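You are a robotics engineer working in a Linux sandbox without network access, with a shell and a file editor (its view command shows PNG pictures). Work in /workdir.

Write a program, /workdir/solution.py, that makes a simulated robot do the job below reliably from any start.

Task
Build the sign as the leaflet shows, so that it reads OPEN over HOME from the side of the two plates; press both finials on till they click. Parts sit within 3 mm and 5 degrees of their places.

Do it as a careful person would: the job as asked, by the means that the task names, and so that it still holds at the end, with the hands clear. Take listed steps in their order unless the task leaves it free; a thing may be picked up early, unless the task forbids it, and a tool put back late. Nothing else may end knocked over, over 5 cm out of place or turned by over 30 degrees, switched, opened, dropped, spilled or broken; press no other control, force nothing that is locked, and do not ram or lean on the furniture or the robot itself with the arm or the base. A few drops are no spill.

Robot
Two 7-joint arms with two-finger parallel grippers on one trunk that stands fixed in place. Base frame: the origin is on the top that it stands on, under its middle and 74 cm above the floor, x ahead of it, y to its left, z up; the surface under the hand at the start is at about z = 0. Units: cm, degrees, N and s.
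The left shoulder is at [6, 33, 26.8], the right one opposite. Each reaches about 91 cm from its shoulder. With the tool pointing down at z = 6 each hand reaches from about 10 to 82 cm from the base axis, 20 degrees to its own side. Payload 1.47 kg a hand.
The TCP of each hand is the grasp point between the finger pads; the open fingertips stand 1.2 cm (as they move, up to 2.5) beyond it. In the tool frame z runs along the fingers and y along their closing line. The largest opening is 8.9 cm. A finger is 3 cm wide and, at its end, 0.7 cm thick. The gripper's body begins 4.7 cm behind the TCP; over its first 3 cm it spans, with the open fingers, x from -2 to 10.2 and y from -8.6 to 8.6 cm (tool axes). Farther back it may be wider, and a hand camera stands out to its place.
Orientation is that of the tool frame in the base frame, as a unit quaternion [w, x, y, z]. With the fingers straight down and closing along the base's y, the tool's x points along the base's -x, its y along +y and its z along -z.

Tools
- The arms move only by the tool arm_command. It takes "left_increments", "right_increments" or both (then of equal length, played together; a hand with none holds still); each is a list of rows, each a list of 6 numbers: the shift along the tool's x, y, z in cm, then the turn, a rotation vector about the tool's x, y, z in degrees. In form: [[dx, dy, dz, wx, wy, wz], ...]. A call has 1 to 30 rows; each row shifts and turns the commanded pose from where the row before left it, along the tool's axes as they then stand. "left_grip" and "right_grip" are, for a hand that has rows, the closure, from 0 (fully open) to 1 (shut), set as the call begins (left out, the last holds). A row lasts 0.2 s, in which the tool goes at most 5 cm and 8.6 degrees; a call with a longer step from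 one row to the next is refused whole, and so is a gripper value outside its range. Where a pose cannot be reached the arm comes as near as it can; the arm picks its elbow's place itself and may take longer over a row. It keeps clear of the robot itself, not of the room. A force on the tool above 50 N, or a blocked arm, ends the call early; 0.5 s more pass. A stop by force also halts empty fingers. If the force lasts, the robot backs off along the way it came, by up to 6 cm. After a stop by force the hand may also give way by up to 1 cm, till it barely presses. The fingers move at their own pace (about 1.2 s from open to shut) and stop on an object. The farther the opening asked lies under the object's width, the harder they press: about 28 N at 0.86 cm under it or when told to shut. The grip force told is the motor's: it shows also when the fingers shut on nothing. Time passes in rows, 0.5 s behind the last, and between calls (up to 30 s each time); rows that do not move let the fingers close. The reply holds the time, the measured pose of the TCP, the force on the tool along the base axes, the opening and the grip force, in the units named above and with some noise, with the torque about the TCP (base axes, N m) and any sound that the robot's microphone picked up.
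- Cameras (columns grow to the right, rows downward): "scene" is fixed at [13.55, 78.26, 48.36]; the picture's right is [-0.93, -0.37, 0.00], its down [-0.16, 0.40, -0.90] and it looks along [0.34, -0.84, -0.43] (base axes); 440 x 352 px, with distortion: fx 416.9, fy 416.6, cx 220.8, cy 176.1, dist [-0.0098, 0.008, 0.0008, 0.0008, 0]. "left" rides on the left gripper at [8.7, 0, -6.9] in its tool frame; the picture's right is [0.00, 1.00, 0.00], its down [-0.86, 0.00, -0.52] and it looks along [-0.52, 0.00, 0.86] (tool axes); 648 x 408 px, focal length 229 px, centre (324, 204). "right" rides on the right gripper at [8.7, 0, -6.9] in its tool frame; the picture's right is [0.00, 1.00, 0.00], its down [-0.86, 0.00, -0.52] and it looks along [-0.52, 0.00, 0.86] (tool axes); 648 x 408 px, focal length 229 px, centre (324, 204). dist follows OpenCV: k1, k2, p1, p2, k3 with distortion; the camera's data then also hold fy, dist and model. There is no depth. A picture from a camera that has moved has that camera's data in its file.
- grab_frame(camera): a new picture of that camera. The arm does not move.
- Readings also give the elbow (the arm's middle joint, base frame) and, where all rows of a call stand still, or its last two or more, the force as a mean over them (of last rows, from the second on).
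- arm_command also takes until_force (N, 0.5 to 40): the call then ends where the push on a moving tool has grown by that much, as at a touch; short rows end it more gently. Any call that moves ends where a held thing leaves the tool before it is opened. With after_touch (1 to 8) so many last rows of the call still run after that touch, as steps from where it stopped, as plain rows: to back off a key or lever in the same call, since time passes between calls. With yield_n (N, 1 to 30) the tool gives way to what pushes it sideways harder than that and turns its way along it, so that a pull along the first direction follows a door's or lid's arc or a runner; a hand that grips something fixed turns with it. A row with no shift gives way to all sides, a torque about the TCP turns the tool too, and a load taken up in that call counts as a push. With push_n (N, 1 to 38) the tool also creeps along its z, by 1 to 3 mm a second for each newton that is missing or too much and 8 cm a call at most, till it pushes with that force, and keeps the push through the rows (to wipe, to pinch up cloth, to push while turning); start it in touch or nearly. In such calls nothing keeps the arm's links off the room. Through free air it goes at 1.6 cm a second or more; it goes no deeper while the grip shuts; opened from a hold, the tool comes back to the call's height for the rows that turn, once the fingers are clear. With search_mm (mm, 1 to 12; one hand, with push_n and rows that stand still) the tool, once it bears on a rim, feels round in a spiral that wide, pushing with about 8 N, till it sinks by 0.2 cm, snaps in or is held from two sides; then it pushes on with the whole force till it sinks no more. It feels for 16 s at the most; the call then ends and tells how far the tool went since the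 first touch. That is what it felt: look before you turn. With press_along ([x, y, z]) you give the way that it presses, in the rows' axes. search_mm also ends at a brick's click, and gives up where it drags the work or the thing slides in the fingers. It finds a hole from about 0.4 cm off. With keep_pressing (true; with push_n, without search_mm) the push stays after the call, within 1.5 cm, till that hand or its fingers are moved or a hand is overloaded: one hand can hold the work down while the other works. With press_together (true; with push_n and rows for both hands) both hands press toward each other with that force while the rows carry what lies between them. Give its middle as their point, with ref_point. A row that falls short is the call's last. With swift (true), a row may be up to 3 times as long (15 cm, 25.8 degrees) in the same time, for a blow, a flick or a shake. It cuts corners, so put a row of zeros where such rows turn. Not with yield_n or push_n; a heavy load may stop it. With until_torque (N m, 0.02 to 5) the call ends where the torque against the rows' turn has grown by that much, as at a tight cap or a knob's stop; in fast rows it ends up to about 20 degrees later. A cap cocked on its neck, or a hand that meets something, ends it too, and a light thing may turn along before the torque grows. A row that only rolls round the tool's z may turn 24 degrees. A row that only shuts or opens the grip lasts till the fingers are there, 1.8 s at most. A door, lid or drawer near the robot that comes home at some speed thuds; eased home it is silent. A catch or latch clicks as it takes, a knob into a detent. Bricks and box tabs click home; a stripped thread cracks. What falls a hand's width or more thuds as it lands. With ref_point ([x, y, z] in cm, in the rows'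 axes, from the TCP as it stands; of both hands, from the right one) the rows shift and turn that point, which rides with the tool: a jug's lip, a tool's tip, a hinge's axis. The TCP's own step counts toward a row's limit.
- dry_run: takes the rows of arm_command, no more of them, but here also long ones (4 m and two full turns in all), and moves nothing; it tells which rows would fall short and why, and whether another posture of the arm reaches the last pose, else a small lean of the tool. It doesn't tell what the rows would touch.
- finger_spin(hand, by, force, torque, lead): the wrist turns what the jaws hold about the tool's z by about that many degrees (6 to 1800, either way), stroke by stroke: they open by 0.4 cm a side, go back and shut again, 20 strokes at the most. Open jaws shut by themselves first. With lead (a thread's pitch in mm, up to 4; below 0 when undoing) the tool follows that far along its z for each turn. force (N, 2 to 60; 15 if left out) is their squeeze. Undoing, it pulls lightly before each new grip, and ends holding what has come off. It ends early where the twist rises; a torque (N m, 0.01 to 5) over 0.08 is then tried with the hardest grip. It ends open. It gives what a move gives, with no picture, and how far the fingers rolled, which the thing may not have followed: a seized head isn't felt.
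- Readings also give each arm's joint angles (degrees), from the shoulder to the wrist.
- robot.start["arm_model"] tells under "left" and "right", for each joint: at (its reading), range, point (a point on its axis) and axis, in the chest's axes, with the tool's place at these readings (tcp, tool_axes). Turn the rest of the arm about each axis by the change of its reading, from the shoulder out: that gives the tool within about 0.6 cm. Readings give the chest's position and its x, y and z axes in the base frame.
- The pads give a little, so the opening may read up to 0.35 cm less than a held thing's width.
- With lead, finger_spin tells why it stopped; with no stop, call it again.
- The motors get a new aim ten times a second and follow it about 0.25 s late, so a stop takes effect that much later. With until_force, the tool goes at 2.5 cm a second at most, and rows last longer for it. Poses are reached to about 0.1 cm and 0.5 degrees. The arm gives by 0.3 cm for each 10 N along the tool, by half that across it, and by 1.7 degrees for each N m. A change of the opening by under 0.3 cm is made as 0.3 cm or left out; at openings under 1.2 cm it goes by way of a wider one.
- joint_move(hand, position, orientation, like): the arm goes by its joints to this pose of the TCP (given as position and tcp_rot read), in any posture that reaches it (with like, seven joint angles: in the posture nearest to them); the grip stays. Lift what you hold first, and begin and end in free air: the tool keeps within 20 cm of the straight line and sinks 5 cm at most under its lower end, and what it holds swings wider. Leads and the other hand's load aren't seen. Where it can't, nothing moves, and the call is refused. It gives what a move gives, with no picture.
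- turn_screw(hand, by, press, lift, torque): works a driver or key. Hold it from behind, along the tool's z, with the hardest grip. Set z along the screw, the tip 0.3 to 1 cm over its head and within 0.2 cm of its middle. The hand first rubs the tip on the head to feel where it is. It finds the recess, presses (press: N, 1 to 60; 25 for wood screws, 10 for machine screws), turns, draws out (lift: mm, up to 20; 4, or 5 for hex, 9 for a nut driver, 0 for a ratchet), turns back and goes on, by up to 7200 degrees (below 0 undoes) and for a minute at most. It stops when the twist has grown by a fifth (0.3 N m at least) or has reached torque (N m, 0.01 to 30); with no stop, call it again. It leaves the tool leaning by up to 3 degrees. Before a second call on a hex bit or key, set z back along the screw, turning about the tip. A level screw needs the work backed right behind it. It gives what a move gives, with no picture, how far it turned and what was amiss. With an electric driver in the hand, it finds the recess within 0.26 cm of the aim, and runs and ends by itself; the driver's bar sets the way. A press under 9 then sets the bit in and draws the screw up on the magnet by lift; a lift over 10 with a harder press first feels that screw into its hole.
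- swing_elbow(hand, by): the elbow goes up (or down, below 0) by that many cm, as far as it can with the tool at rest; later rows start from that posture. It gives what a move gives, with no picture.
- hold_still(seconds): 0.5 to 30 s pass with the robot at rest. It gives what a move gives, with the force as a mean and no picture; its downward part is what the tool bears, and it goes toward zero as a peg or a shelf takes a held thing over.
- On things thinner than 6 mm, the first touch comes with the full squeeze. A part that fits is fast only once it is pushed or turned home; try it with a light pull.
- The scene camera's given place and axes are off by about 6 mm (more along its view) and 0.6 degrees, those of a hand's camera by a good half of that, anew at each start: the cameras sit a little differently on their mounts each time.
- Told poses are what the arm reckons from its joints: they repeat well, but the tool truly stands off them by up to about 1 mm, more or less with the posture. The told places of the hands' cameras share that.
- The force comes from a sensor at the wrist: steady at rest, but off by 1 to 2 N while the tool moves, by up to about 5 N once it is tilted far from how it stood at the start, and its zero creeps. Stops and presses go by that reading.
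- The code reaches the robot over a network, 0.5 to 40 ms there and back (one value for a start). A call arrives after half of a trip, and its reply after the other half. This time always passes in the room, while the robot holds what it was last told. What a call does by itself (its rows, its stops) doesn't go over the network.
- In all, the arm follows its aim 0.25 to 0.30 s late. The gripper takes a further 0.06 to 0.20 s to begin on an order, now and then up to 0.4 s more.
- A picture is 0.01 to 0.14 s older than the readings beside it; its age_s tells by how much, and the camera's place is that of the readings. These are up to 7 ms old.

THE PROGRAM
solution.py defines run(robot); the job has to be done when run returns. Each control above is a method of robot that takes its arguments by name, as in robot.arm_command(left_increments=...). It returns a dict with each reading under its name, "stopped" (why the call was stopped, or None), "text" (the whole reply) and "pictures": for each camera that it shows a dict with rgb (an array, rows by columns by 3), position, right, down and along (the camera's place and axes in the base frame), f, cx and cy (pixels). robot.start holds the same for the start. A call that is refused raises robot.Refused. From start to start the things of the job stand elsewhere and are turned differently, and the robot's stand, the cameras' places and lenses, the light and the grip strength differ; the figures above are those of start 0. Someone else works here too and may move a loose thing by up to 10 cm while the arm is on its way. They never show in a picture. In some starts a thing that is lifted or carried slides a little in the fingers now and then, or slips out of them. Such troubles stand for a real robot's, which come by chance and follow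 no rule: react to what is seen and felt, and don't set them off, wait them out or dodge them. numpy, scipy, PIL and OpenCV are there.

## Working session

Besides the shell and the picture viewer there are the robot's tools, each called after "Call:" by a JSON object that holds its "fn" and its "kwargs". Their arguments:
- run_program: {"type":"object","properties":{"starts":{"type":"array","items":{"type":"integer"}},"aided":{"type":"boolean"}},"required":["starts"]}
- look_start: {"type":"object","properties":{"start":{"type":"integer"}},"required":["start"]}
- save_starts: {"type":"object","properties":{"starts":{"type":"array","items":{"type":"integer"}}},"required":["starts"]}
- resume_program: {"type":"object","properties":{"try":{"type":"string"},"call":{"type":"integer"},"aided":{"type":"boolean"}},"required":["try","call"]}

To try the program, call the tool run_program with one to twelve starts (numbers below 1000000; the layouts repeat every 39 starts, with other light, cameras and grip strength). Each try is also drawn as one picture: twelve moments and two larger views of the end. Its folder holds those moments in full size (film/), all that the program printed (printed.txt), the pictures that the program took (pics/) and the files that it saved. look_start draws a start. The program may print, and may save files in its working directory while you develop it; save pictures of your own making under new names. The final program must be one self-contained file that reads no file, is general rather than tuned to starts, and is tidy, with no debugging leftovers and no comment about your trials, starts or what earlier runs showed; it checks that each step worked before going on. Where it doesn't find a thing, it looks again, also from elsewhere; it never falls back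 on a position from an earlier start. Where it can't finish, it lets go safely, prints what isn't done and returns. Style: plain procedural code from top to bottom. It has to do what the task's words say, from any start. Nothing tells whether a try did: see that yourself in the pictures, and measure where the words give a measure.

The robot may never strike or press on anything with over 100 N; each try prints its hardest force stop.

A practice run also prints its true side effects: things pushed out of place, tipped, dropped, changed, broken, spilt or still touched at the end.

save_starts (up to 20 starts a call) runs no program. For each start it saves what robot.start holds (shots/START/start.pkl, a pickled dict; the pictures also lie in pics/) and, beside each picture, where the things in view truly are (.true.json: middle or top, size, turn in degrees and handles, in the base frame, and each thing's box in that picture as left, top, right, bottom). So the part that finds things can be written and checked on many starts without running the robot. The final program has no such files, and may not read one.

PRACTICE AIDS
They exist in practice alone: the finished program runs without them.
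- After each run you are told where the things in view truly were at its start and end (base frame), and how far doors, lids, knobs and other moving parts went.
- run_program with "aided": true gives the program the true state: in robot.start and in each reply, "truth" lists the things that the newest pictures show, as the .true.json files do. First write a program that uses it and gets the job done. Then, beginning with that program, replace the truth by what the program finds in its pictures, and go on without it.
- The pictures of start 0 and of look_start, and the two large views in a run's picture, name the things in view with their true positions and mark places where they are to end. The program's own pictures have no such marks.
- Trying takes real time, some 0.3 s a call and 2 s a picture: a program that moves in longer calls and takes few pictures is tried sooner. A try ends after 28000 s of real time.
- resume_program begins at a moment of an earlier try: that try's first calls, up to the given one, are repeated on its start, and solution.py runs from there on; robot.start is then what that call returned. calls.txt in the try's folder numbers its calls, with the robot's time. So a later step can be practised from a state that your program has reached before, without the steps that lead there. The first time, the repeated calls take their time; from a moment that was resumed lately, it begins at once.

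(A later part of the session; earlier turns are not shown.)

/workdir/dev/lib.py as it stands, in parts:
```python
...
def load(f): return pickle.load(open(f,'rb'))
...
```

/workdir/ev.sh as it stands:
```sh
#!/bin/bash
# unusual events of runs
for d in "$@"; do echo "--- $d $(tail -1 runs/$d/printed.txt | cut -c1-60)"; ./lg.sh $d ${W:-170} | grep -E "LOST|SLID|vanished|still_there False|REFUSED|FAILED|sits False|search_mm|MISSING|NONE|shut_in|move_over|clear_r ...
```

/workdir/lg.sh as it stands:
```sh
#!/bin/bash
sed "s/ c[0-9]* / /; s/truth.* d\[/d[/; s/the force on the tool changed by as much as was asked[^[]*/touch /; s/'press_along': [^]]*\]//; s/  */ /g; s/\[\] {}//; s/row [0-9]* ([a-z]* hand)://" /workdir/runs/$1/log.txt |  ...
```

Call:
{"fn": "run_program", "kwargs": {"starts": [60,61,62,63,65,66,67,68,69,70,71,72], "aided": true}}

```text
start 60: the program ran to its end; ended at 496 s after 226 calls; force stops 0; side effects: none; picture: runs/030_start60/film.png
truly, at the start (base frame, cm): sign plinth middle [39.0, -43.0, 1.5], turned -90.0 degrees; letter rail middle [16.3, -58.3, 1.1], turned 94.0 degrees; block letter middle [50.4, -19.2, 3.4], turned 12.0 degrees; block letter middle [38.6, -21.7, 3.4], turned 4.0 degrees; block letter middle [11.4, -3.0, 3.4], turned -78.0 degrees; block letter middle [26.3, -16.7, 3.4], turned -145.0 degrees; block letter middle [12.0, -19.7, 3.4], turned 62.0 degrees; block letter middle [18.8, -9.3, 3.4], turned -57.0 degrees; block letter middle [60.8, -14.7, 3.4], turned -127.0 degrees; block letter middle [43.6, -12.6, 3.4], turned 164.0 degrees; sign post middle [40.6, -70.5, 0.9], turned 94.0 degrees; sign post middle [49.0, -73.2, 0.9], turned 91.0 degrees; day plate middle [27.3, -52.7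, 1.8], turned -117.0 degrees; time plate middle [22.4, -70.4, 1.8], turned -74.0 degrees; ball finial middle [27.9, -69.0, 1.3], turned 27.0 degrees; ball finial middle [48.8, -44.9, 1.3], turned 55.0 degrees
truly, at the end (base frame, cm): sign plinth middle [39.0, -43.0, 1.5], turned -90.0 degrees; letter rail middle [16.3, -58.3, 1.1], turned 94.0 degrees; block letter middle [40.6, -33.7, 4.8], turned -90.0 degrees; block letter middle [35.1, -22.8, 2.2], turned -176.0 degrees; block letter middle [40.6, -46.1, 4.8], turned -90.0 degrees; block letter middle [40.6, -52.3, 4.8], turned -89.0 degrees; block letter middle [40.5, -39.9, 4.8], turned 90.0 degrees; block letter middle [18.8, -9.3, 3.4], turned -57.0 degrees; block letter middle [60.8, -14.7, 3.4], turned -127.0 degrees; block letter middle [43.6, -12.6, 3.4], turned 164.0 degrees; sign post middle [47.6, -71.6, 0.9], turned -176.0 degrees; sign post middle [51.1, -73.1, 0.9], turned 87.0 degrees; day plate middle [27.3, -52.7, 1.8], turned -117.0 degrees; time plate middle [22.4, -70.4, 1.8], turned -74.0 degrees; ball finial middle [27.9, -69.0, 1.3], turned 27.0 degrees; ball finial middle [48.8, -44.9, 1.3], turned 55.0 degrees
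Not done: post, post, rail, finial, finial, O, P, E, N, day, time

start 61: the program ran to its end; ended at 1197 s after 621 calls; force stops 0; side effects: none; picture: runs/030_start61/film.png
truly, at the start (base frame, cm): sign plinth middle [29.9, -41.3, 1.5], turned -90.0 degrees; letter rail middle [17.0, -40.0, 1.1], turned -99.0 degrees; block letter middle [28.5, -10.0, 3.4], turned 55.0 degrees; block letter middle [39.6, -4.0, 3.4], turned -84.0 degrees; block letter middle [40.7, -18.5, 3.4], turned -95.0 degrees; block letter middle [3.2, -7.7, 3.4], turned 163.0 degrees; block letter middle [20.9, -16.7, 3.4], turned 154.0 degrees; block letter middle [17.2, -9.7, 3.4], turned 70.0 degrees; block letter middle [2.6, -48.3, 3.4], turned -162.0 degrees; block letter middle [33.0, -16.5, 3.4], turned -132.0 degrees; sign post middle [41.4, -73.9, 0.9], turned 101.0 degrees; sign post middle [25.8, -72.2, 0.9], turned 65.0 degrees; day plate middle [6.9, -65.6, 1.8], turned 118.0 degrees; time plate middle [41.0, -60.3, 1.8], turned -125.0 degrees; ball finial middle [15.2, -77.9, 1.3], turned -122.0 degrees; ball finial middle [41.0, -53.2, 1.3], turned 58.0 degrees
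truly, at the end (base frame, cm): sign plinth middle [29.9, -41.3, 1.5], turned -90.0 degrees; letter rail middle [31.6, -41.3, 11.9], turned -90.0 degrees; block letter middle [31.5, -32.0, 4.8], turned -90.0 degrees; block letter middle [31.6, -50.6, 14.8], turned -90.0 degrees; block letter middle [31.6, -38.3, 14.8], turned 90.0 degrees; block letter middle [31.6, -44.4, 14.8], turned 90.0 degrees; block letter middle [31.6, -50.6, 4.8], turned -90.0 degrees; block letter middle [31.6, -32.0, 14.8], turned 90.0 degrees; sign post middle [31.5, -56.3, 7.9], turned -180.0 degrees; sign post middle [31.5, -26.3, 7.9], turned -90.0 degrees; day plate middle [26.3, -36.8, 3.2], turned 90.0 degrees; time plate middle [26.3, -48.3, 3.2], turned -90.0 degrees; ball finial middle [31.5, -56.3, 14.8], turned -26.0 degrees; ball finial middle [31.5, -26.3, 14.8], turned 122.0 degrees; lamp foot middle [27.0, 38.5, 8.1], turned -90.0 degrees
The sign is built.

start 62: the program ran to its end; ended at 921 s after 376 calls; force stops 0; side effects: none; picture: runs/030_start62/film.png
truly, at the start (base frame, cm): sign plinth middle [35.8, 2.5, 1.5], turned -89.0 degrees; letter rail middle [25.3, 5.9, 1.1], turned -88.0 degrees; block letter middle [45.8, 16.4, 3.4], turned -74.0 degrees; block letter middle [41.0, 27.9, 3.4], turned -115.0 degrees; block letter middle [18.6, 12.9, 3.4], turned 26.0 degrees; block letter middle [1.1, 24.1, 3.4], turned -162.0 degrees; block letter middle [49.3, 25.4, 3.4], turned -63.0 degrees; block letter middle [42.2, 38.5, 3.4], turned -113.0 degrees; block letter middle [9.6, 0.3, 3.4], turned 154.0 degrees; block letter middle [31.7, 36.2, 3.4], turned -40.0 degrees; sign post middle [24.7, -23.9, 0.9], turned 63.0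 degrees; sign post middle [45.3, -24.5, 0.9], turned 87.0 degrees; day plate middle [17.3, -26.8, 1.8], turned -97.0 degrees; time plate middle [15.2, -11.0, 1.8], turned -28.0 degrees; ball finial middle [37.0, -22.6, 1.3], turned 72.0 degrees; ball finial middle [53.1, -28.9, 1.3], turned 179.0 degrees
truly, at the end (base frame, cm): sign plinth middle [35.8, 2.5, 1.5], turned -89.0 degrees; letter rail middle [25.3, 5.9, 1.1], turned -88.0 degrees; block letter middle [37.3, 11.9, 4.8], turned -89.0 degrees; block letter middle [41.0, 27.9, 3.4], turned -115.0 degrees; block letter middle [37.4, -0.6, 4.8], turned -89.0 degrees; block letter middle [1.1, 24.1, 3.4], turned -162.0 degrees; block letter middle [37.3, 5.7, 4.8], turned -89.0 degrees; block letter middle [42.2, 38.5, 3.4], turned -113.0 degrees; block letter middle [9.6, 0.3, 3.4], turned 154.0 degrees; block letter middle [31.7, 36.2, 3.4], turned -40.0 degrees; sign post middle [24.7, -23.9, 0.9], turned 63.0 degrees; sign post middle [45.3, -24.5, 0.9], turned 87.0 degrees; day plate middle [17.3, -26.8, 1.8], turned -97.0 degrees; time plate middle [15.2, -11.0, 1.8], turned -28.0 degrees; ball finial middle [37.0, -22.6, 1.3], turned 72.0 degrees; ball finial middle [53.1, -28.9, 1.3], turned 179.0 degrees
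Not done: E, post, post, rail, finial, finial, O, P, E, N, day, time

start 63: the program ran to its end; ended at 995 s after 555 calls; force stops 0; side effects: none; picture: runs/030_start63/film.png
truly, at the start (base frame, cm): sign plinth middle [35.8, 3.1, 1.5], turned -89.0 degrees; letter rail middle [22.2, 0.5, 1.1], turned -93.0 degrees; block letter middle [6.8, 16.9, 3.4], turned 57.0 degrees; block letter middle [49.0, 37.2, 3.4], turned -80.0 degrees; block letter middle [36.8, 24.8, 3.4], turned -173.0 degrees; block letter middle [38.2, 35.6, 3.4], turned -68.0 degrees; block letter middle [24.1, 20.8, 3.4], turned 31.0 degrees; block letter middle [20.1, 31.8, 3.4], turned -92.0 degrees; block letter middle [15.9, 23.6, 3.4], turned 125.0 degrees; sign post middle [24.0, -25.2, 0.9], turned 108.0 degrees; sign post middle [35.9, -25.1, 0.9], turned 109.0 degrees; day plate middle [61.8, -26.3, 1.8], turned 46.0 degrees; time plate middle [13.8, 8.3, 1.8], turned -174.0 degrees; ball finial middle [48.2, -30.0, 1.3], turned -77.0 degrees; ball finial middle [44.0, -20.2, 1.3], turned 153.0 degrees; sign leaflet middle [60.2, 1.6, 13.3], turned -90.0 degrees
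truly, at the end (base frame, cm): sign plinth middle [35.8, 3.1, 1.5], turned -89.0 degrees; letter rail middle [37.5, 3.1, 11.9], turned 91.0 degrees; block letter middle [37.3, 12.4, 4.8], turned -89.0 degrees; block letter middle [37.4, 6.2, 4.8], turned 91.0 degrees; block letter middle [37.5, 0.0, 4.8], turned -89.0 degrees; block letter middle [37.6, -6.2, 4.8], turned -89.0 degrees; block letter middle [37.2, 12.4, 14.8], turned -89.0 degrees; block letter middle [37.4, 6.2, 14.8], turned -89.0 degrees; block letter middle [37.5, 0.0, 14.8], turned -89.0 degrees; block letter middle [37.6, -6.2, 14.8], turned -89.0 degrees; sign post middle [37.7, -11.9, 7.9], turned 91.0 degrees; sign post middle [37.2, 18.1, 7.9], turned -89.0 degrees; day plate middle [32.1, 7.5, 3.2], turned -89.0 degrees; time plate middle [32.4, -4.0, 3.2], turned -89.0 degrees; ball finial middle [37.2, 18.1, 14.8], turned 122.0 degrees; ball finial middle [37.7, -11.9, 14.8], turned -43.0 degrees
The sign is built.

start 65: the program ran to its end; ended at 1452 s after 561 calls; force stops 0; side effects: none; picture: runs/030_start65/film.png
truly, at the start (base frame, cm): sign plinth middle [38.5, -3.8, 1.5], turned -90.0 degrees; letter rail middle [26.5, -2.7, 1.1], turned -90.0 degrees; block letter middle [38.5, 18.9, 3.4], turned -64.0 degrees; block letter middle [21.2, 41.3, 3.4], turned -40.0 degrees; block letter middle [52.0, 15.8, 3.4], turned -85.0 degrees; block letter middle [35.3, 35.5, 3.4], turned 180.0 degrees; block letter middle [61.6, 24.1, 3.4], turned 163.0 degrees; block letter middle [30.8, 20.0, 3.4], turned -25.0 degrees; block letter middle [18.3, -2.9, 3.4], turned 95.0 degrees; block letter middle [42.8, 28.3, 3.4], turned -29.0 degrees;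 sign post middle [38.7, -31.7, 0.9], turned 109.0 degrees; sign post middle [47.6, -28.2, 0.9], turned 93.0 degrees; day plate middle [16.0, -21.6, 1.8], turned 119.0 degrees; time plate middle [26.4, -34.1, 1.8], turned -148.0 degrees; ball finial middle [29.4, -27.2, 1.3], turned 165.0 degrees; ball finial middle [53.9, -37.3, 1.3], turned 157.0 degrees
truly, at the end (base frame, cm): sign plinth middle [38.5, -3.8, 1.5], turned -90.0 degrees; letter rail middle [40.2, -3.7, 11.9], turned 90.0 degrees; block letter middle [35.3, 35.5, 3.4], turned 180.0 degrees; block letter middle [30.8, 20.2, 3.4], turned -30.0 degrees; block letter middle [42.8, 28.3, 3.4], turned -29.0 degrees; sign post middle [40.2, 11.2, 7.9], turned 0.0 degrees; sign post middle [40.0, -18.8, 7.9], turned 0.0 degrees; day plate middle [16.0, -21.6, 1.8], turned 119.0 degrees; ball finial middle [40.0, -18.8, 14.8], turned 14.0 degrees; round bulb middle [31.0, 45.5, 3.8], turned -90.0 degrees; bulb stand middle [31.0, 45.5, 1.0], turned -90.0 degrees; lamp leg middle [46.0, 47.5, 0.8], turned -90.0 degrees; bulb holder middle [31.0, 54.5, 1.8], turned -90.0 degrees; lamp leg middle [46.0, 55.0, 0.8], turned -90.0 degrees; sign leaflet middle [65.0, -4.1, 13.3], turned -92.0 degrees
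            ~~~~~^^^^^^^^^^
  File "solution.py", line 2178, in build
    return _build(step)
  File "solution.py", line 2056, in build
    part = attempt(step)
  File "solution.py", line 2043, in attempt
    if not take(part, plan):
           ~~~~^^^^^^^^^^^^
  File "solution.py", line 2116, in g
    r = f(*a, **k)
  File "solution.py", line 2137, in take
    r = _take(part, plan)
  File "solution.py", line 1727, in take
    view = look(hand)
  File "solution.py", line 2116, in g
    r = f(*a, **k)
  File "solution.py", line 1198, in look
    view = make_view(hand, state["robot"].grab_frame(camera=hand)["pictures"][hand], gap_of(hand))
                           ~~~~~~~~~~~~~~~~~~~~~~~~~^^^^^^^^^^^^^
  File "solution.py", line 2100, in g
    if state["reading"]["clock"] > CAP: raise TimeoutError("cap")
                                        ^^^^^^^^^^^^^^^^^^^^^^^^^
TimeoutError: cap

start 66: the program ran to its end; ended at 1078 s after 581 calls; force stops 0; side effects: none; picture: runs/030_start66/film.png
truly, at the start (base frame, cm): sign plinth middle [39.4, -2.3, 1.5], turned -86.0 degrees; letter rail middle [24.6, -0.2, 1.1], turned -89.0 degrees; block letter middle [51.2, 15.9, 3.4], turned 92.0 degrees; block letter middle [37.0, 33.7, 3.4], turned -41.0 degrees; block letter middle [23.8, 31.7, 3.4], turned -39.0 degrees; block letter middle [50.2, 0.5, 3.4], turned 108.0 degrees; block letter middle [34.2, 19.2, 3.4], turned 162.0 degrees; block letter middle [24.5, 24.0, 3.4], turned 138.0 degrees; block letter middle [40.1, 25.1, 3.4], turned 80.0 degrees; block letter middle [46.3, 30.9, 3.4], turned 122.0 degrees; sign post middle [40.0, -33.5, 0.9], turned 90.0 degrees; sign post middle [52.7, -33.9, 0.9], turned 87.0 degrees;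 day plate middle [12.3, -2.8, 1.8], turned -43.0 degrees; time plate middle [64.8, -33.9, 1.8], turned 36.0 degrees; ball finial middle [19.1, -10.8, 1.3], turned -170.0 degrees; ball finial middle [45.6, -27.1, 1.3], turned -141.0 degrees
truly, at the end (base frame, cm): sign plinth middle [39.4, -2.3, 1.5], turned -86.0 degrees; letter rail middle [41.0, -2.2, 11.9], turned -86.0 degrees; block letter middle [40.3, 7.1, 4.8], turned -87.0 degrees; block letter middle [41.7, -11.5, 14.8], turned -86.0 degrees; block letter middle [41.2, -5.2, 4.8], turned 94.0 degrees; block letter middle [41.6, -11.4, 4.8], turned -86.0 degrees; block letter middle [40.7, 0.9, 4.8], turned -86.0 degrees; block letter middle [41.2, -5.3, 14.8], turned 94.0 degrees; block letter middle [40.8, 0.9, 14.8], turned 94.0 degrees; block letter middle [40.4, 7.1, 14.8], turned 94.0 degrees; sign post middle [42.1, -17.1, 7.9], turned 4.0 degrees; sign post middle [39.9, 12.8, 7.9], turned 4.0 degrees; day plate middle [35.4, 1.9, 3.2], turned -86.0 degrees; time plate middle [36.2, -9.5, 3.2], turned -86.0 degrees; ball finial middle [39.9, 12.8, 14.8], turned 47.0 degrees; ball finial middle [42.1, -17.1, 14.8], turned 169.0 degrees
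The sign is built.

start 67: the program ran to its end; ended at 848 s after 457 calls; force stops 0; side effects: none; picture: runs/030_start67/film.png
truly, at the start (base frame, cm): sign plinth middle [36.9, -36.0, 1.5], turned -92.0 degrees; letter rail middle [24.8, -34.4, 1.1], turned -91.0 degrees; block letter middle [31.7, -2.9, 3.4], turned 104.0 degrees; block letter middle [23.8, -9.0, 3.4], turned -59.0 degrees; block letter middle [13.0, -13.0, 3.4], turned -62.0 degrees; block letter middle [37.0, -6.8, 3.4], turned 79.0 degrees; block letter middle [37.9, 4.4, 3.4], turned -123.0 degrees; block letter middle [46.3, -4.7, 3.4], turned 11.0 degrees; block letter middle [17.4, -22.2, 3.4], turned -71.0 degrees; block letter middle [50.5, -13.9, 3.4], turned 38.0 degrees; sign post middle [40.9, -64.6, 0.9], turned 86.0 degrees; sign post middle [55.6, -59.4, 0.9], turned 78.0 degrees; day plate middle [14.4, -57.0, 1.8], turned 105.0 degrees; time plate middle [50.0, -42.0, 1.8], turned 99.0 degrees; ball finial middle [27.1, -55.0, 1.3], turned 97.0 degrees; ball finial middle [32.7, -60.2, 1.3], turned -43.0 degrees
truly, at the end (base frame, cm): sign plinth middle [36.9, -36.0, 1.5], turned -92.0 degrees; letter rail middle [38.6, -36.0, 11.9], turned -92.0 degrees; block letter middle [38.7, -26.7, 4.8], turned -92.0 degrees; block letter middle [38.3, -45.4, 14.8], turned 88.0 degrees; block letter middle [38.4, -39.1, 4.8], turned 88.0 degrees; block letter middle [38.2, -45.3, 4.8], turned -92.0 degrees; block letter middle [38.6, -32.9, 4.8], turned 89.0 degrees; block letter middle [38.5, -39.1, 14.8], turned 88.0 degrees; block letter middle [38.6, -33.0, 14.8], turned 88.0 degrees; block letter middle [38.8, -26.7, 14.8], turned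 88.0 degrees; sign post middle [38.0, -51.0, 7.9], turned 178.0 degrees; sign post middle [38.9, -21.0, 7.9], turned -92.0 degrees; day plate middle [33.3, -31.4, 3.2], turned -92.0 degrees; time plate middle [33.0, -42.9, 3.2], turned 88.0 degrees; ball finial middle [38.9, -21.0, 14.8], turned 102.0 degrees; ball finial middle [38.0, -51.0, 14.8], turned -46.0 degrees
The sign is built.

start 68: the program ran to its end; ended at 757 s after 446 calls; force stops 0; side effects: none; picture: runs/030_start68/film.png
truly, at the start (base frame, cm): sign plinth middle [37.5, 3.5, 1.5], turned 89.0 degrees; letter rail middle [25.9, -6.3, 1.1], turned -85.0 degrees; block letter middle [43.5, 31.0, 3.4], turned -38.0 degrees; block letter middle [28.8, 36.6, 3.4], turned -164.0 degrees; block letter middle [36.5, 33.5, 3.4], turned 83.0 degrees; block letter middle [58.7, 31.2, 3.4], turned -91.0 degrees; block letter middle [51.3, 12.3, 3.4], turned -75.0 degrees; block letter middle [29.4, 28.5, 3.4], turned -56.0 degrees; block letter middle [22.8, 36.9, 3.4], turned -86.0 degrees; block letter middle [49.1, 2.2, 3.4], turned -117.0 degrees; sign post middle [38.9, -23.1, 0.9], turned 98.0 degrees; sign post middle [45.5, -26.1, 0.9], turned 74.0 degrees; day plate middle [54.6, -36.9, 1.8], turned -74.0 degrees; time plate middle [18.0, -13.2, 1.8], turned -60.0 degrees; ball finial middle [58.4, -25.1, 1.3], turned 130.0 degrees; ball finial middle [47.6, -9.5, 1.3], turned 161.0 degrees
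truly, at the end (base frame, cm): sign plinth middle [37.5, 3.5, 1.5], turned 89.0 degrees; letter rail middle [35.9, 3.4, 11.9], turned -91.0 degrees; block letter middle [35.8, -5.8, 4.8], turned 89.0 degrees; block letter middle [35.8, -5.9, 14.8], turned 90.0 degrees; block letter middle [35.9, 6.7, 4.8], turned 89.0 degrees; block letter middle [36.0, 12.8, 4.8], turned 89.0 degrees; block letter middle [35.8, 0.4, 4.8], turned 89.0 degrees; block letter middle [35.9, 0.3, 14.8], turned 89.0 degrees; block letter middle [35.9, 6.6, 14.8], turned 89.0 degrees; block letter middle [36.0, 12.7, 14.8], turned 89.0 degrees; sign post middle [35.7, -11.5, 7.9], turned 89.0 degrees; sign post middle [36.1, 18.5, 7.9], turned -1.0 degrees; day plate middle [41.1, -1.0, 3.2], turned -91.0 degrees; time plate middle [41.2, 10.5, 3.2], turned -91.0 degrees; ball finial middle [35.7, -11.5, 14.8], turned -31.0 degrees; ball finial middle [36.1, 18.5, 14.8], turned 45.0 degrees
The sign is built.

start 69: the program ran to its end; ended at 1268 s after 614 calls; force stops 0; side effects: none; picture: runs/030_start69/film.png
truly, at the start (base frame, cm): sign plinth middle [42.3, -5.7, 1.5], turned 97.0 degrees; letter rail middle [24.9, -18.9, 1.1], turned 90.0 degrees; block letter middle [18.8, 7.7, 3.4], turned 96.0 degrees; block letter middle [34.2, 20.7, 3.4], turned 139.0 degrees; block letter middle [58.1, 18.9, 3.4], turned -83.0 degrees; block letter middle [53.8, 21.2, 3.4], turned -84.0 degrees; block letter middle [34.7, 29.2, 3.4], turned -32.0 degrees; block letter middle [24.9, 5.3, 3.4], turned 39.0 degrees; block letter middle [29.5, 15.0, 3.4], turned -173.0 degrees; sign post middle [33.6, -43.7, 0.9], turned 83.0 degrees; sign post middle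 [47.0, -42.3, 0.9], turned 68.0 degrees; day plate middle [34.2, -32.5, 1.8], turned -164.0 degrees; time plate middle [18.6, -14.7, 1.8], turned -65.0 degrees; ball finial middle [65.1, -42.1, 1.3], turned 176.0 degrees; ball finial middle [48.4, -28.9, 1.3], turned 157.0 degrees; sign leaflet middle [66.0, -12.7, 13.3], turned -90.0 degrees
truly, at the end (base frame, cm): sign plinth middle [42.3, -5.7, 1.5], turned 97.0 degrees; letter rail middle [40.8, -5.9, 11.9], turned -83.0 degrees; block letter middle [41.7, -15.1, 4.8], turned 97.0 degrees; block letter middle [41.0, -8.9, 4.8], turned 97.0 degrees; block letter middle [40.3, -2.7, 4.8], turned 96.0 degrees; block letter middle [39.6, 3.4, 4.8], turned 97.0 degrees; block letter middle [39.7, 3.4, 14.8], turned -83.0 degrees; block letter middle [40.4, -2.8, 14.8], turned -83.0 degrees; block letter middle [41.1, -8.9, 14.8], turned -83.0 degrees; block letter middle [41.8, -15.1, 14.8], turned -83.0 degrees; sign post middle [39.0, 9.1, 7.9], turned -173.0 degrees; sign post middle [42.4, -20.8, 7.9], turned 97.0 degrees; day plate middle [46.4, -9.7, 3.2], turned 96.0 degrees; time plate middle [45.1, 1.7, 3.2], turned -83.0 degrees; ball finial middle [42.4, -20.8, 14.8], turned -55.0 degrees; lattice sleeve middle [35.5, -65.0, 7.5], turned -90.0 degrees
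The sign is built.

start 70: the program ran to its end; ended at 1250 s after 605 calls; force stops 0; side effects: none; picture: runs/030_start70/film.png
truly, at the start (base frame, cm): sign plinth middle [37.3, -2.6, 1.5], turned -88.0 degrees; letter rail middle [26.2, -4.0, 1.1], turned -89.0 degrees; block letter middle [38.0, 20.8, 3.4], turned -87.0 degrees; block letter middle [54.5, 41.3, 3.4], turned -170.0 degrees; block letter middle [17.1, 24.1, 3.4], turned -143.0 degrees; block letter middle [18.4, 6.6, 3.4], turned -171.0 degrees; block letter middle [44.9, 20.0, 3.4], turned 162.0 degrees; block letter middle [49.7, 27.3, 3.4], turned 112.0 degrees; block letter middle [16.4, -3.3, 3.4], turned -104.0 degrees; block letter middle [10.8, 7.5, 3.4], turned -51.0 degrees; sign post middle [40.4, -31.8, 0.9], turned 105.0 degrees; sign post middle [46.0, -33.5, 0.9], turned 90.0 degrees; day plate middle [20.6, -40.9, 1.8], turned 78.0 degrees; time plate middle [51.1, -27.3, 1.8], turned -98.0 degrees; ball finial middle [21.1, -25.6, 1.3], turned 70.0 degrees; ball finial middle [48.6, 0.3, 1.3], turned 35.0 degrees
truly, at the end (base frame, cm): sign plinth middle [37.3, -2.6, 1.5], turned -88.0 degrees; letter rail middle [39.0, -2.6, 11.9], turned 92.0 degrees; block letter middle [38.6, 6.7, 4.8], turned 92.0 degrees; block letter middle [38.7, 6.7, 14.8], turned 92.0 degrees; block letter middle [39.0, -5.6, 4.8], turned 92.0 degrees; block letter middle [39.2, -11.8, 4.8], turned -88.0 degrees; block letter middle [38.8, 0.5, 4.8], turned 92.0 degrees; block letter middle [38.9, 0.5, 14.8], turned -88.0 degrees; block letter middle [39.1, -5.7, 14.8], turned -88.0 degrees; block letter middle [39.3, -11.9, 14.8], turned -88.0 degrees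; sign post middle [38.5, 12.4, 7.9], turned 2.0 degrees; sign post middle [39.4, -17.5, 7.9], turned 92.0 degrees; day plate middle [32.5, 1.7, 3.8], turned 91.0 degrees; time plate middle [51.1, -27.3, 1.8], turned -98.0 degrees; ball finial middle [39.4, -17.5, 14.8], turned -13.0 degrees; ball finial middle [38.5, 12.4, 14.8], turned 92.0 degrees
Not done: day, time

start 71: the program ran to its end; ended at 881 s after 512 calls; force stops 0; side effects: none; picture: runs/030_start71/film.png
truly, at the start (base frame, cm): sign plinth middle [38.3, -4.9, 1.5], turned -93.0 degrees; letter rail middle [24.8, 1.0, 1.1], turned -88.0 degrees; block letter middle [28.7, 29.2, 3.4], turned -176.0 degrees; block letter middle [50.2, 24.1, 3.4], turned 91.0 degrees; block letter middle [26.2, 36.4, 3.4], turned 145.0 degrees; block letter middle [36.4, 37.1, 3.4], turned 130.0 degrees; block letter middle [51.1, 15.5, 3.4], turned -42.0 degrees; block letter middle [43.2, 17.9, 3.4], turned -25.0 degrees; block letter middle [8.2, 17.0, 3.4], turned -76.0 degrees; block letter middle [40.2, 24.4, 3.4], turned -157.0 degrees; sign post middle [52.0, -27.1, 0.9], turned 99.0 degrees; sign post middle [44.1, -33.4, 0.9], turned 97.0 degrees; day plate middle [25.2, -34.6, 1.8], turned -179.0 degrees; time plate middle [17.8, -12.5, 1.8], turned 98.0 degrees; ball finial middle [26.0, -25.6, 1.3], turned 179.0 degrees; ball finial middle [49.5, -10.2, 1.3], turned -157.0 degrees
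truly, at the end (base frame, cm): sign plinth middle [38.3, -4.9, 1.5], turned -93.0 degrees; letter rail middle [40.0, -5.0, 11.9], turned -93.0 degrees; block letter middle [40.3, 4.3, 4.8], turned 87.0 degrees; block letter middle [39.5, -14.3, 14.8], turned 87.0 degrees; block letter middle [39.7, -8.0, 4.8], turned -93.0 degrees; block letter middle [39.4, -14.3, 4.8], turned -93.0 degrees; block letter middle [40.1, -1.8, 4.8], turned 87.0 degrees; block letter middle [39.8, -8.1, 14.8], turned 87.0 degrees; block letter middle [40.2, -1.9, 14.8], turned 87.0 degrees; block letter middle [40.5, 4.2, 14.8], turned 87.0 degrees; sign post middle [40.7, 10.0, 7.9], turned -3.0 degrees; sign post middle [39.2, -19.9, 7.9], turned 87.0 degrees; day plate middle [34.9, -0.2, 3.2], turned -93.0 degrees; time plate middle [34.3, -11.7, 3.2], turned 87.0 degrees; ball finial middle [40.7, 10.0, 14.8], turned 43.0 degrees; ball finial middle [39.2, -19.9, 14.8], turned -48.0 degrees
The sign is built.

start 72: the program did not end by itself; ended at 42 s after 27 calls; force stops 0; side effects: none; picture: runs/030_start72/film.png
truly, at the start (base frame, cm): sign plinth middle [39.0, -3.0, 1.5], turned -90.0 degrees; letter rail middle [28.8, -13.1, 1.1], turned -91.0 degrees; block letter middle [50.8, 3.5, 3.4], turned -54.0 degrees; block letter middle [18.6, 3.8, 3.4], turned 2.0 degrees; block letter middle [27.5, 37.3, 3.4], turned -19.0 degrees; block letter middle [29.4, 29.8, 3.4], turned 173.0 degrees; block letter middle [27.9, 19.6, 3.4], turned 112.0 degrees; block letter middle [40.9, 30.1, 3.4], turned 63.0 degrees; block letter middle [33.8, 35.2, 3.4], turned -29.0 degrees; block letter middle [62.9, 23.5, 3.4], turned 96.0 degrees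; sign post middle [38.6, -31.0, 0.9], turned 117.0 degrees; sign post middle [49.8, -30.1, 0.9], turned 114.0 degrees; day plate middle [10.6, -13.6, 1.8], turned -78.0 degrees; time plate middle [20.0, -9.1, 1.8], turned 11.0 degrees; ball finial middle [52.2, -12.8, 1.3], turned 122.0 degrees; ball finial middle [52.1, -20.0, 1.3], turned 5.0 degrees
truly, at the end (base frame, cm): sign plinth middle [39.0, -3.0, 1.5], turned -90.0 degrees; letter rail middle [28.8, -13.1, 1.1], turned -91.0 degrees; block letter middle [50.8, 3.5, 3.4], turned -54.0 degrees; block letter middle [18.6, 3.8, 3.4], turned 2.0 degrees; block letter middle [27.5, 37.3, 3.4], turned -19.0 degrees; block letter middle [29.4, 29.8, 3.4], turned 173.0 degrees; block letter middle [27.9, 19.6, 3.4], turned 112.0 degrees; block letter middle [40.9, 30.1, 3.4], turned 63.0 degrees; block letter middle [33.8, 35.2, 3.4], turned -29.0 degrees; block letter middle [62.9, 23.5, 3.4], turned 96.0 degrees; sign post middle [38.6, -31.0, 0.9], turned 117.0 degrees; sign post middle [49.8, -30.1, 0.9], turned 114.0 degrees; day plate middle [10.6, -13.6, 1.8], turned -78.0 degrees; time plate middle [20.0, -9.1, 1.8], turned 11.0 degrees; ball finial middle [52.2, -12.8, 1.3], turned 122.0 degrees; ball finial middle [52.1, -20.0, 1.3], turned 5.0 degrees
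```

```bash
cd /workdir; free -m | head -2; dmesg 2>/dev/null | grep -i -E "oom|killed" | tail -3; cat runs/030_start72/printed.txt | tail -3; tail -2 runs/030_start72/log.txt | cut -c1-150; X="sits False finial|REFUSED" W=150 ./ev.sh 030_start60 030_start62 030_start70; ./lg.sh 030_start60 170 | tail -22
```

```text
               total        used        free      shared  buff/cache   available
Mem:            3984         360        3601          13         255        3624
27 t42 c24 locate 14v m0 time[20.1 -9.2  0. ]0.69/1423
27 t42 c27 locate 14v m0 post[ 35.8 -25.3   0.9]0.74/1599 post[ 47.3 -24.2   0.9]0.74/398
--- 030_start60 Not done: post, post, rail, finial, finial, O, P, E, N, day,
26 t43 find_sign True
48 t102 SEARCH None [40.61, -33.6, 7.55] F [-5.2, -6.7, 9.7] gap 1.41 [] {'the right tool went since the 
67 t152 arm_command r {'right_grip': 0.7337078651685394} stop: None [38.44, -21.87, 16.1] F [0.5, -0.1, -0.2] gap 2.37 ['heard: thud'] {'heard': 'thud
68 t154 holding LOST O gap 0.0 at [ 38.51 -21.89 16.11]
88 t203 give_up_load None
110 t272 move_over O True
138 t319 travel FAILED right [ -60.2 -59. 2.3 129.4 -102.5 -23.6 4.3] -> [ -6.87 -35.16 0. 163.58 -9.49 38.13 -150.05]
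163 t351 SEARCH it sank and bears again, or is held from two sides; the com [40.7, -46.09, 7.46] F [0.0,
189 t396 SEARCH None [40.57, -52.28, 7.82] F [-1.3, 5.9, 7.4] gap 1.41 [] {'the right tool went since the
208 t451 arm_command r {'right_grip': 0.6887640449438203} stop: None [40.81, -71.97, 15.09] F [0.1, -0.3, 0.1] gap 2.8 ['heard: thud'] {'heard': 'thud
209 t453 holding LOST post gap 0.0 at [ 40.85 -72.03 15.08]
224 t481 give_up_load None
224 t481 move_over post False
224 t481 clear_round post False
--- 030_start62 Not done: E, post, post, rail, finial, finial, O, P, E, N, d
27 t43 find_sign True
176 t404 move_over E True
--- 030_start70 Not done: day, time
27 t41 find_sign True
62 t145 holding LOST H gap 0.0 at [38.04 20.78 13.12]
83 t196 give_up_load None
92 t239 holding LOST H gap 0.0 at [38.11 20.88 14.28]
113 t290 give_up_load None
132 t348 move_over H True
151 t379 SEARCH it sank and bears again, or is held from two sides; the comm [38.62, 6.54, 7.96] F [0.2,
183 t432 SEARCH it sank and bears again, or is held from two sides; the comm [38.79, 0.55, 7.61] F [0.4,
209 t476 SEARCH it sank and bears again, or is held from two sides; the comm [39.0, -6.26, 7.97] F [0.6,
361 t762 move_over finial True
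444 t885 feel_in False
447 t887 see_held 0.74 moved [-0.08 0. 0.32][ 0. -3.8 0. ] SLID d[-0.14 0.06 0.1 ] yaw -88.0 tilt 3
453 t893 feel_in False
548 t1038 sits False day 0.46 [ 0.01 0.03 -0.38][-1.4 -0. -0.6] d[-1.03 -0.07 0.6 ] yaw 91.0 tilt 90
556 t1054 sits False day 0.20 [-0. -0.01 0.14][ 0.3 -0.5 -0.2] d[-1.13 -0.13 0.6 ] yaw 91.0 tilt 90
558 t1058 sits False day 0.20 [-0.03 -0.02 0.12][ 0.5 -1.2 0.1] d[-1.14 -0.09 0.6 ] yaw 91.0 tilt 90
568 t1075 locate 4v m1 day MISSING
598 t1177 locate 17v m1 day MISSING
602 t1215 move_over day False
602 t1215 clear_round day False
206 t450 see_held 0.68 moved [-0.02 0. 0.03][-0. -0.1 -0. ] d[-0.03 0.07 0. ] yaw 1.0 tilt 90
208 t451 arm_command r {'right_grip': 0.6887640449438203} stop: None [40.81, -71.97, 15.09] F [0.1, -0.3, 0.1] gap 2.8 ['heard: thud'] {'heard': 'thud'}
209 t453 DROPPED post
209 t453 take post True
209 t453 holding LOST post gap 0.0 at [ 40.85 -72.03 15.08]
209 t453 holding LOST post gap 0.0 at [ 40.85 -72.03 15.08]
209 t453 holding LOST post gap 0.0 at [ 40.85 -72.03 15.08]
209 t453 holding LOST post gap 0.0 at [ 40.85 -72.03 15.08]
220 t469 locate 4v m1 post[ 51.2 -66.7 0.9][ 70. 69. -70.]0.81/513< post 0.1 tilt 90> post[ 47.2 -65.1 0.9][ 67. 71. -67.]0.74/459< post 0.1 tilt 90>
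224 t481 locate 6v m1 post[ 51.2 -66.7 0.9][ 70. 69. -70.]0.79/702< post 0.1 tilt 90> post[ 47.2 -65.1 0.9][ 67. 71. -67.]0.74/1964< post 0.0 tilt 90>
224 t481 find_again ['post'] True near [ 40.85 -72.03 15.08] fallen 1
224 t481 give_up_load None
224 t481 plan_carry post none
224 t481 plan_carry post none
224 t481 stopovers up [-1. 0. 0.] 24 3.3
224 t481 plan_carry post none
224 t481 plan_carry post none
224 t481 move_over post False
224 t481 plan_carry post none
224 t481 move_over post False
224 t481 clear_round post False
226 t496 END
```

```bash
cd /workdir && ./lg.sh 030_start62 230 | grep -E "locate .*(E|O)\b|locate .*E\[|plan_carry E|move_over|shut_in|stopovers|clear|still_there.* E|travel|REFUSED" | cut -d' ' -f1,3- | uniq -f1 | head -40; echo; ./lg.sh 030_start65 150 | awk '$1>340' | grep -E "STEP|DROP|locate|plan_carry|move_over|shut_in|clear|False|travel|REFUSED|vanished" | cut -d' ' -f1,3- | uniq -f1 | head -50
```

```text
27 locate 14v m0 H[45.7 16.3 0. ]0.63/154 O[49.3 25.4 0. ]0.67/266 M[18.5 12.8 0. ]0.57/60 E[ 0.9 24.1 0. ]0.45/87 O[40.9 27.9 0. ]0.60/176 P[42.1 38.5 0. ]0.64/84 E[74.8 20.4 0. ]0.34/-18 N[31.7 36.2 0. ]0.58/61
33 locate 15v m0 M[18.5 12.9 0. ]0.54/300 E[9.5 0.3 0. ]0.62/229
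116 plan_carry E left cost 6.3 grip [0.66 0. 6.56][166.3 0. -68.9] out [-5.39 -1.71 6.66]
116 plan_carry E none
128 still_there True E 0.73 [ 0.87 23.96 0. ] d[ 0.23 0.14 -0.05] yaw -162.0 tilt 0
130 still_there True E 0.65 [ 1.18 24.05 0. ] d[-0.08 0.05 -0.05] yaw -162.0 tilt 0
142 locate 4v m0 E[ 1.1 24. -0. ]0.49/96
142 plan_carry E left cost 9.4 grip [ 0.66 -0. 6.56][-166.3 0. 68.9] out [0. 0. 8.]
142 plan_carry E none
146 still_there True E 0.75 [ 1.02 24.02 -0. ] d[ 0.08 0.08 -0.05] yaw -162.0 tilt 0
158 locate 4v m0 E[ 1. 24. -0.]0.51/102
158 plan_carry E left cost 11.4 grip [0.42 0. 6.63][-173.9 0. 46.6] out [0. 0. 8.]
158 plan_carry E none
158 stopovers up [0. 0. 1.] 24 0.0
158 plan_carry E left cost 10.8 grip [-0. 0.58 6.07][100.8 100.8 -41.8] out [ 1.76 -5.38 6.66]
162 still_there True E 0.60 [ 1.12 23.82 -0. ] d[-0.02 0.28 -0.05] yaw -162.0 tilt 0
164 still_there True E 0.60 [ 1.15 23.72 -0. ] d[-0.05 0.38 -0.05] yaw -162.0 tilt 0
176 locate 4v m0 E[ 1. 24. -0.]0.50/98
176 move_over E True
176 plan_carry E left cost 11.5 grip [0.42 0. 6.63][-173.9 0. 46.6] out [0. 0. 8.]
176 plan_carry E none
176 stopovers up [0. 0. 1.] 24 0.0
176 plan_carry E left cost 11.4 grip [0.42 0. 6.63][-173.9 0. 46.6] out [0. 0. 8.]
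180 still_there True E 0.74 [ 0.95 24.02 -0. ] d[ 0.15 0.08 -0.05] yaw -162.0 tilt 0
192 locate 4v m0 E[ 1.1 24. -0. ]0.51/101
192 move_over E True
192 plan_carry E right cost 15.8 grip [0. 0.58 6.07][100.8 100.8 -41.8] out [ 1.69 -5.4 6.66]
192 plan_carry E none
192 stopovers up [0. 0. 1.] 24 0.0
192 plan_carry E right cost 12.8 grip [0. 0.58 6.07][100.8 100.8 -41.8] out [ 1.69 -5.4 6.66]
199 still_there True E 0.63 [ 0.99 24.01 -0. ] d[ 0.11 0.09 -0.05] yaw -162.0 tilt 0
201 still_there True E 0.65 [ 0.97 24.16 -0. ] d[ 0.13 -0.06 -0.05] yaw -162.0 tilt 0
216 locate 4v m0 E[ 1. 24. -0.]0.50/100
216 move_over E True
216 plan_carry E left cost 16.6 grip [0. 0.58 6.07][100.8 100.8 -41.8] out [0. 0. 8.]
216 plan_carry E none
216 stopovers up [0. 0. 1.] 24 0.0
216 plan_carry E left cost 14.3 grip [0. 0.58 6.07][100.8 100.8 -41.8] out [0. 0. 8.]
218 REFUSED joint_move it found no way there; nothing moved
223 still_there True E 0.65 [ 1.09 23.86 -0. ] d[ 0.01 0.24 -0.05] yaw -162.0 tilt 0

350 move_over post True
350 plan_carry post right cost 4.1 grip [-2.21 -0. 6.67][ 0. 135. 0.] out [0. 0. 8.]
369 note_touch False
372 === STEP 7 rail
372 plan_carry rail left cost 0.4 grip [0. 0. 2.84][ -0. -180. 0.] out [0. 0. 8.]
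399 === STEP 8 finial
399 plan_carry finial right cost 7.7 grip [-1.38 -0. 2.17][-132.7 -0. -121.6] out [0. 0. 8.]
399 plan_carry finial right cost 9.2 grip [-1.38 0. 2.17][-0. 95. -0.] out [0. 0. 8.]
427 === STEP 9 finial
427 plan_carry finial right cost 8.7 grip [-1.38 0. 2.17][-0. 95. -0.] out [0. 0. 8.]
433 still_there False finial 0.31 [ 28.7 -25.55 1.15] d[-0.27 -0.44 0. ] yaw -124.0 tilt 85
443 locate 4v m0 finial[ 27.5 -27.1 1.2]0.70/185
443 take finial False
443 plan_carry finial right cost 9.1 grip [-1.42 0. 3.02][ -0. 155. -0.] out [0. 0. 8.]
465 locate 4v m1 finial[ 28.9 -30. 1.2][-0. 85. 0.]0.61/134<inial 0.1 tilt 86>
469 locate 5v m1 finial[ 28.9 -30. 1.2][-0. 85. 0.]0.61/198<inial 0.1 tilt 86>
469 take finial False
469 plan_carry finial none
469 plan_carry finial right cost 8.1 grip [-1.97 -0.17 1.7 ][-75.7 58.1 -58.1] out [0. 0. 8.]
485 move_over finial True
485 plan_carry finial right cost 6.7 grip [-1.7 0. 2.85][ 0. 140. 0.] out [0. 0. 8.]
509 === STEP 10 O
509 plan_carry O right cost 1.9 grip [-0.42 0. 6.63][ -0. 150. 0.] out [ 3.07 -2.56 7.93]
529 note_touch False
530 feel_in False
539 note_touch False
540 feel_in False
549 note_touch False
554 === STEP 11 P
554 plan_carry P right cost 0.0 grip [0. 0. 6.19][ 0. -180. 0.] out [0. 0. 8.]
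```

```bash
cd /workdir && ./lg.sh 030_start70 190 | awk '$1>=520 && $1<=602' | cut -d' ' -f1,3- | grep -v "stopovers\|plan_carry day none"
```

```text
523 see_sign 0.72 of 3089 [ 0.01 -0.02 -0.04][-0. 0. 0.1]
523 sits True N 0.64 [0.01 0.01 0.09][ 1.1 -0.5 -0.1] d[-0.1 0.08 -0.05] yaw -88.0 tilt 0
523 confirm N True
523 === STEP 14 day
523 plan_carry day right cost 9.5 grip [ 4.67 -0. 5.36][-166.3 -0. 68.9] out [1.16 5.54 6.66]
527 still_there True day 0.74 [ 20.63 -41.07 0. ] d[-0.03 0.17 -0. ] yaw 78.0 tilt 0
529 still_there True day 0.70 [ 20.62 -40.99 0. ] d[-0.02 0.09 -0. ] yaw 78.0 tilt 0
531 still_there True day 0.72 [ 20.63 -40.99 0. ] d[-0.03 0.09 -0. ] yaw 78.0 tilt 0
534 see_held 0.89 moved [-0.05 0. 0.01][-0. -0.1 0. ] d[-0.04 0.14 -0.04] yaw 79.0 tilt 0
534 take day True
537 see_held 0.85 moved [-0.01 -0. 0.01][-0. -0.1 0. ] d[ 0.01 0.19 -0. ] yaw 92.0 tilt 20
537 see_sign 0.72 of 3311 [ 0.01 -0.03 -0.03][-0.2 -0.1 -0.1]
539 see_held 0.77 moved [ 0. 0. -0.][-0. -0. 0.] d[0.03 0.2 0.04] yaw 93.0 tilt 20
539 see_sign 0.70 of 3064 [-0.02 -0.02 -0.04][-0.3 -0.1 -0.1]
541 arm_command r {'until_force': 4} stop: None [31.62, 6.53, 8.52] F [0.7, 0.6, 0.7] gap 1.6 
542 arm_command r {'until_force': 3} stop:  touch [31.66, 6.02, 8.57] F [0.9, 1.7, 0.5] gap 1.6 [] {'stopped in row 16 (right hand)': "the force on the tool changed by as much as was a
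543 arm_command r {'until_force': 4} stop: None [31.87, 6.39, 7.84] F [0.4, 1.1, 0.7] gap 1.6 
544 arm_command r {'until_force': 6} stop:  touch [31.93, 6.41, 7.87] F [0.4, 0.6, 1.4] gap 1.6 [] {'stopped in row 3 (right hand)': "the force on the tool changed by as much as was as
544 above [-0.13 0. 0.1 ]
544 feel_into_groove True
546 arm_command r {'until_force': 4} stop: None [32.63, 6.38, 7.64] F [0.5, 0.9, 0.6] gap 2.21 
548 see_sign 0.72 of 2901 [-0.08 -0.03 -0. ][-0.2 -0.1 0.3]
548 sits False day 0.46 [ 0.01 0.03 -0.38][-1.4 -0. -0.6] d[-1.03 -0.07 0.6 ] yaw 91.0 tilt 90
556 see_sign 0.69 of 3320 [-0.05 0.09 0.01][ 0.1 -0. -0. ]
556 sits False day 0.20 [-0. -0.01 0.14][ 0.3 -0.5 -0.2] d[-1.13 -0.13 0.6 ] yaw 91.0 tilt 90
558 see_sign 0.72 of 4386 [0.04 0.01 0.02][ 0. -0. 0.1]
558 sits False day 0.20 [-0.03 -0.02 0.12][ 0.5 -1.2 0.1] d[-1.14 -0.09 0.6 ] yaw 91.0 tilt 90
568 locate 4v m1 day MISSING
568 locate 4v m2 day[34.4 1.8 3.8][ 77. -76. -63.]0.46/1<plate 0.3 tilt 90>
571 locate 5v m2 day[34.4 1.8 3.9][-75. -76. 66.]0.50/2<plate 0.2 tilt 90>
598 locate 17v m1 day MISSING
598 locate 17v m2 day[34.3 1.7 3.6][ 66. -65. -71.]0.63/1<plate 0.0 tilt 90>
602 locate 18v m2 day[34.3 1.7 3.7][ 68. -67. -69.]0.67/2<plate 0.0 tilt 90>
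602 print_side 0.663
602 find_again ['day'] True near [34.01 1.72 1.31] fallen 1
602 confirm day False
602 move_over day False
602 clear_round day False
```

```bash
cd /workdir && python3 - <<'EOF'
import pickle,numpy as np
C=pickle.load(open('runs/030_start62/calls.pkl','rb'))
T=open('runs/030_start62/texts.txt').read().split('\n#')
for n in (129,131,147,165,202,225,226):
    t=[x for x in T if x.startswith(f'{n} ')]
    if t:
        k,a,r,_=C[n-1]; h='left' if 'left_increments' in a or a.get('hand')=='left' else 'right'
        print(n,k,h,r[h+'_position'],r[h+'_joint angles'],'rows',len(a.get(h+'_increments',[])),[l[:260] for l in t[0].split('\n')[1:] if not l.startswith(('left','right','clock','chest'))])
EOF
./lg.sh 030_start62 200 | awk '$1>=216' | grep -E "plan_carry E [lr]|still_there|travel|REFUSED|stop" | cut -d' ' -f1,3- | uniq -f1 | cut -c1-110| head -30
```

```text
129 arm_command left [-2.11, 23.11, 9.62] [142.6, -13.8, 5.5, 160.0, -9.4, 77.9, -9.3] rows 4 []
131 arm_command left [-0.73, 23.55, 8.11] [141.8, -13.6, 5.5, 163.3, -10.2, 74.4, -9.1] rows 4 []
147 arm_command left [0.46, 23.91, 11.04] [141.8, -22.4, 5.2, 164.2, -9.8, 82.0, -11.3] rows 4 []
165 arm_command left [1.56, 22.51, 7.22] [86.9, -12.6, 1.9, 164.6, 13.1, 72.3, 8.3] rows 4 []
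202 arm_command right [1.64, 22.55, 7.49] [63.4, 26.0, 31.5, 117.8, 157.3, 3.7, 2.1] rows 4 []
225 arm_command left [2.46, 19.3, 20.93] [84.6, -26.0, 1.4, 148.4, 10.3, 101.8, 11.2] rows 5 []
226 arm_command left [2.44, 19.32, 20.91] [84.6, -25.9, 1.4, 148.4, 10.3, 101.8, 11.2] rows 1 []
216 plan_carry E left cost 16.6 grip [0. 0.58 6.07][100.8 100.8 -41.8] out [0. 0. 8.]
216 stopovers up [0. 0. 1.] 24 0.0
216 plan_carry E left cost 14.3 grip [0. 0.58 6.07][100.8 100.8 -41.8] out [0. 0. 8.]
218 REFUSED joint_move it found no way there; nothing moved
222 arm_command l {} stop: None [1.18, 23.05, 15.17] F [-0.4, 0.3, 0.5] gap 5.55 [] {'left hand out of reach, 
223 still_there True E 0.65 [ 1.09 23.86 -0. ] d[ 0.01 0.24 -0.05] yaw -162.0 tilt 0
224 arm_command l {} stop: None [1.18, 23.05, 15.18] F [-0.2, 0.4, 0.5] gap 5.55 [] {'left hand out of reach, 
235 plan_carry E right cost 19.7 grip [0. 0.36 6.13][110.4 110.4 -29.6] out [ 1.2 -3.82 7.93]
235 stopovers up [0. 0. 1.] 24 0.0
235 plan_carry E right cost 16.1 grip [0. 0.35 4.41][110.4 110.4 -29.6] out [ 1.2 -3.82 7.93]
240 still_there True E 0.56 [ 1. 23.96 -0. ] d[ 0.1 0.14 -0.05] yaw -162.0 tilt 0
242 still_there True E 0.70 [ 1.01 23.85 -0. ] d[ 0.09 0.25 -0.05] yaw -162.0 tilt 0
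259 plan_carry E right cost 19.7 grip [0. 0.36 6.13][110.4 110.4 -29.6] out [ 1.22 -3.81 7.93]
259 stopovers up [0. 0. 1.] 24 0.0
259 plan_carry E right cost 17.0 grip [0. 0.36 6.13][110.4 110.4 -29.6] out [ 1.22 -3.81 7.93]
264 REFUSED joint_move it found no way there; nothing moved
270 still_there True E 0.56 [ 0.93 24.16 -0. ] d[ 0.17 -0.06 -0.05] yaw -162.0 tilt 0
271 arm_command r {} stop: None [2.51, 19.82, 14.02] F [0.0, 0.0, -0.1] gap 5.55 [] {'right hand out of reach,
287 plan_carry E right cost 23.1 grip [0. 0.58 6.07][100.8 100.8 -41.8] out [0. 0. 8.]
287 stopovers up [0. 0. 1.] 24 0.0
287 plan_carry E right cost 20.1 grip [0. 0.58 6.07][100.8 100.8 -41.8] out [0. 0. 8.]
291 REFUSED joint_move it found no way there; nothing moved
293 arm_command r {} stop: None [16.65, 25.0, 19.87] F [0.2, -0.2, -0.1] gap 5.55 [] {'right hand out of reach
294 REFUSED joint_move it found no way there; nothing moved
299 arm_command r {} stop: None [2.74, 22.88, 15.21] F [0.4, 0.1, 0.2] gap 5.55 [] {'right hand out of reach, 
300 still_there True E 0.63 [ 0.98 23.96 -0. ] d[ 0.12 0.14 -0.05] yaw -162.0 tilt 0
301 arm_command r {} stop: None [2.68, 22.9, 15.15] F [0.5, 0.1, -0.1] gap 5.55 [] {'right hand out of reach, 
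302 arm_command r {} stop: None [3.25, 20.73, 20.38] F [0.2, -0.1, 0.3] gap 5.55 [] {'right hand out of reach,
318 plan_carry E right cost 23.7 grip [0. 0.58 6.07][ 100.8 -100.8 41.8] out [ 1.72 -5.39 6.66]
318 stopovers up [0. 0. 1.] 24 0.0
```

```bash
cd /workdir && grep -E "^(131|147|165|202|222|243|271|299) " runs/030_start62/log.txt | grep arm_command | sed 's/.*{.\(left\|right\) hand/\1/' | cut -c1-330; python3 - <<'EOF'
import pickle,numpy as np
C=pickle.load(open('runs/030_start62/calls.pkl','rb'))
print(pickle.load(open('runs/030_start62/snap/end.pkl','rb'))['arm_model']['left']['range'])
for n in (131,147,165,202,243):
    k,a,r,_=C[n-1]; print(n,r['stopped'],{x:y for x,y in r.items() if not x.startswith(('left_','right_','clock','chest'))})
EOF
```

```text
left out of reach, approached as far as the arm can': "row 3 (row 3: the arm would meet the robot's body; short by 1.0 cm and 0.0 degrees)"}
left out of reach, approached as far as the arm can': "row 4 (row 4: the arm would meet the robot's body; short by 0.8 cm and 0.0 degrees)"}
left out of reach, approached as far as the arm can': "row 3 (row 3: the arm would meet the robot's body; short by 0.5 cm and 0.0 degrees)"}
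right out of reach, approached as far as the arm can': "row 3 (row 3: the arm would meet the robot's body; short by 0.8 cm and 0.0 degrees)"}
left out of reach, approached as far as the arm can': "row 1 (row 1: the arm would meet the robot's body; short by 1.2 cm and 1.0 degrees)"}
right out of reach, approached as far as the arm can': "row 3 (row 3: the arm would meet the robot's body; short by 0.9 cm and 0.0 degrees)"}
right out of reach, approached as far as the arm can': 'row 1 (row 1: the arm would meet the other arm; short by 1.0 cm and 0.0 degrees)'}
right out of reach, approached as far as the arm can': "row 1 (row 1: the arm would meet the robot's body; short by 0.6 cm and 1.0 degrees)"}
[[-175.0, 175.0], [-116.0, 118.0], [-175.0, 175.0], [-3.0, 181.0], [-175.0, 175.0], [-95.0, 178.0], [-175.0, 175.0]]
131 None {'stopped': None, 'left hand out of reach, approached as far as the arm can': "row 3 (row 3: the arm would meet the robot's body; short by 1.0 cm and 0.0 degrees)", "left joints allow a turn about the tool's z of": [170.0, -190.0]}
147 None {'stopped': None, 'left hand out of reach, approached as far as the arm can': "row 4 (row 4: the arm would meet the robot's body; short by 0.8 cm and 0.0 degrees)", "left joints allow a turn about the tool's z of": [0.0, 0.0]}
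165 None {'stopped': None, 'left hand out of reach, approached as far as the arm can': "row 3 (row 3: the arm would meet the robot's body; short by 0.5 cm and 0.0 degrees)", "left joints allow a turn about the tool's z of": [70.0, 0.0]}
202 None {'stopped': None, 'right hand out of reach, approached as far as the arm can': "row 3 (row 3: the arm would meet the robot's body; short by 0.8 cm and 0.0 degrees)", "right joints allow a turn about the tool's z of": [70.0, 0.0]}
243 None {'stopped': None, 'right hand out of reach, approached as far as the arm can': "row 3 (row 3: the arm would meet the robot's body; short by 0.9 cm and 0.0 degrees)", "right joints allow a turn about the tool's z of": [60.0, 0.0]}
```

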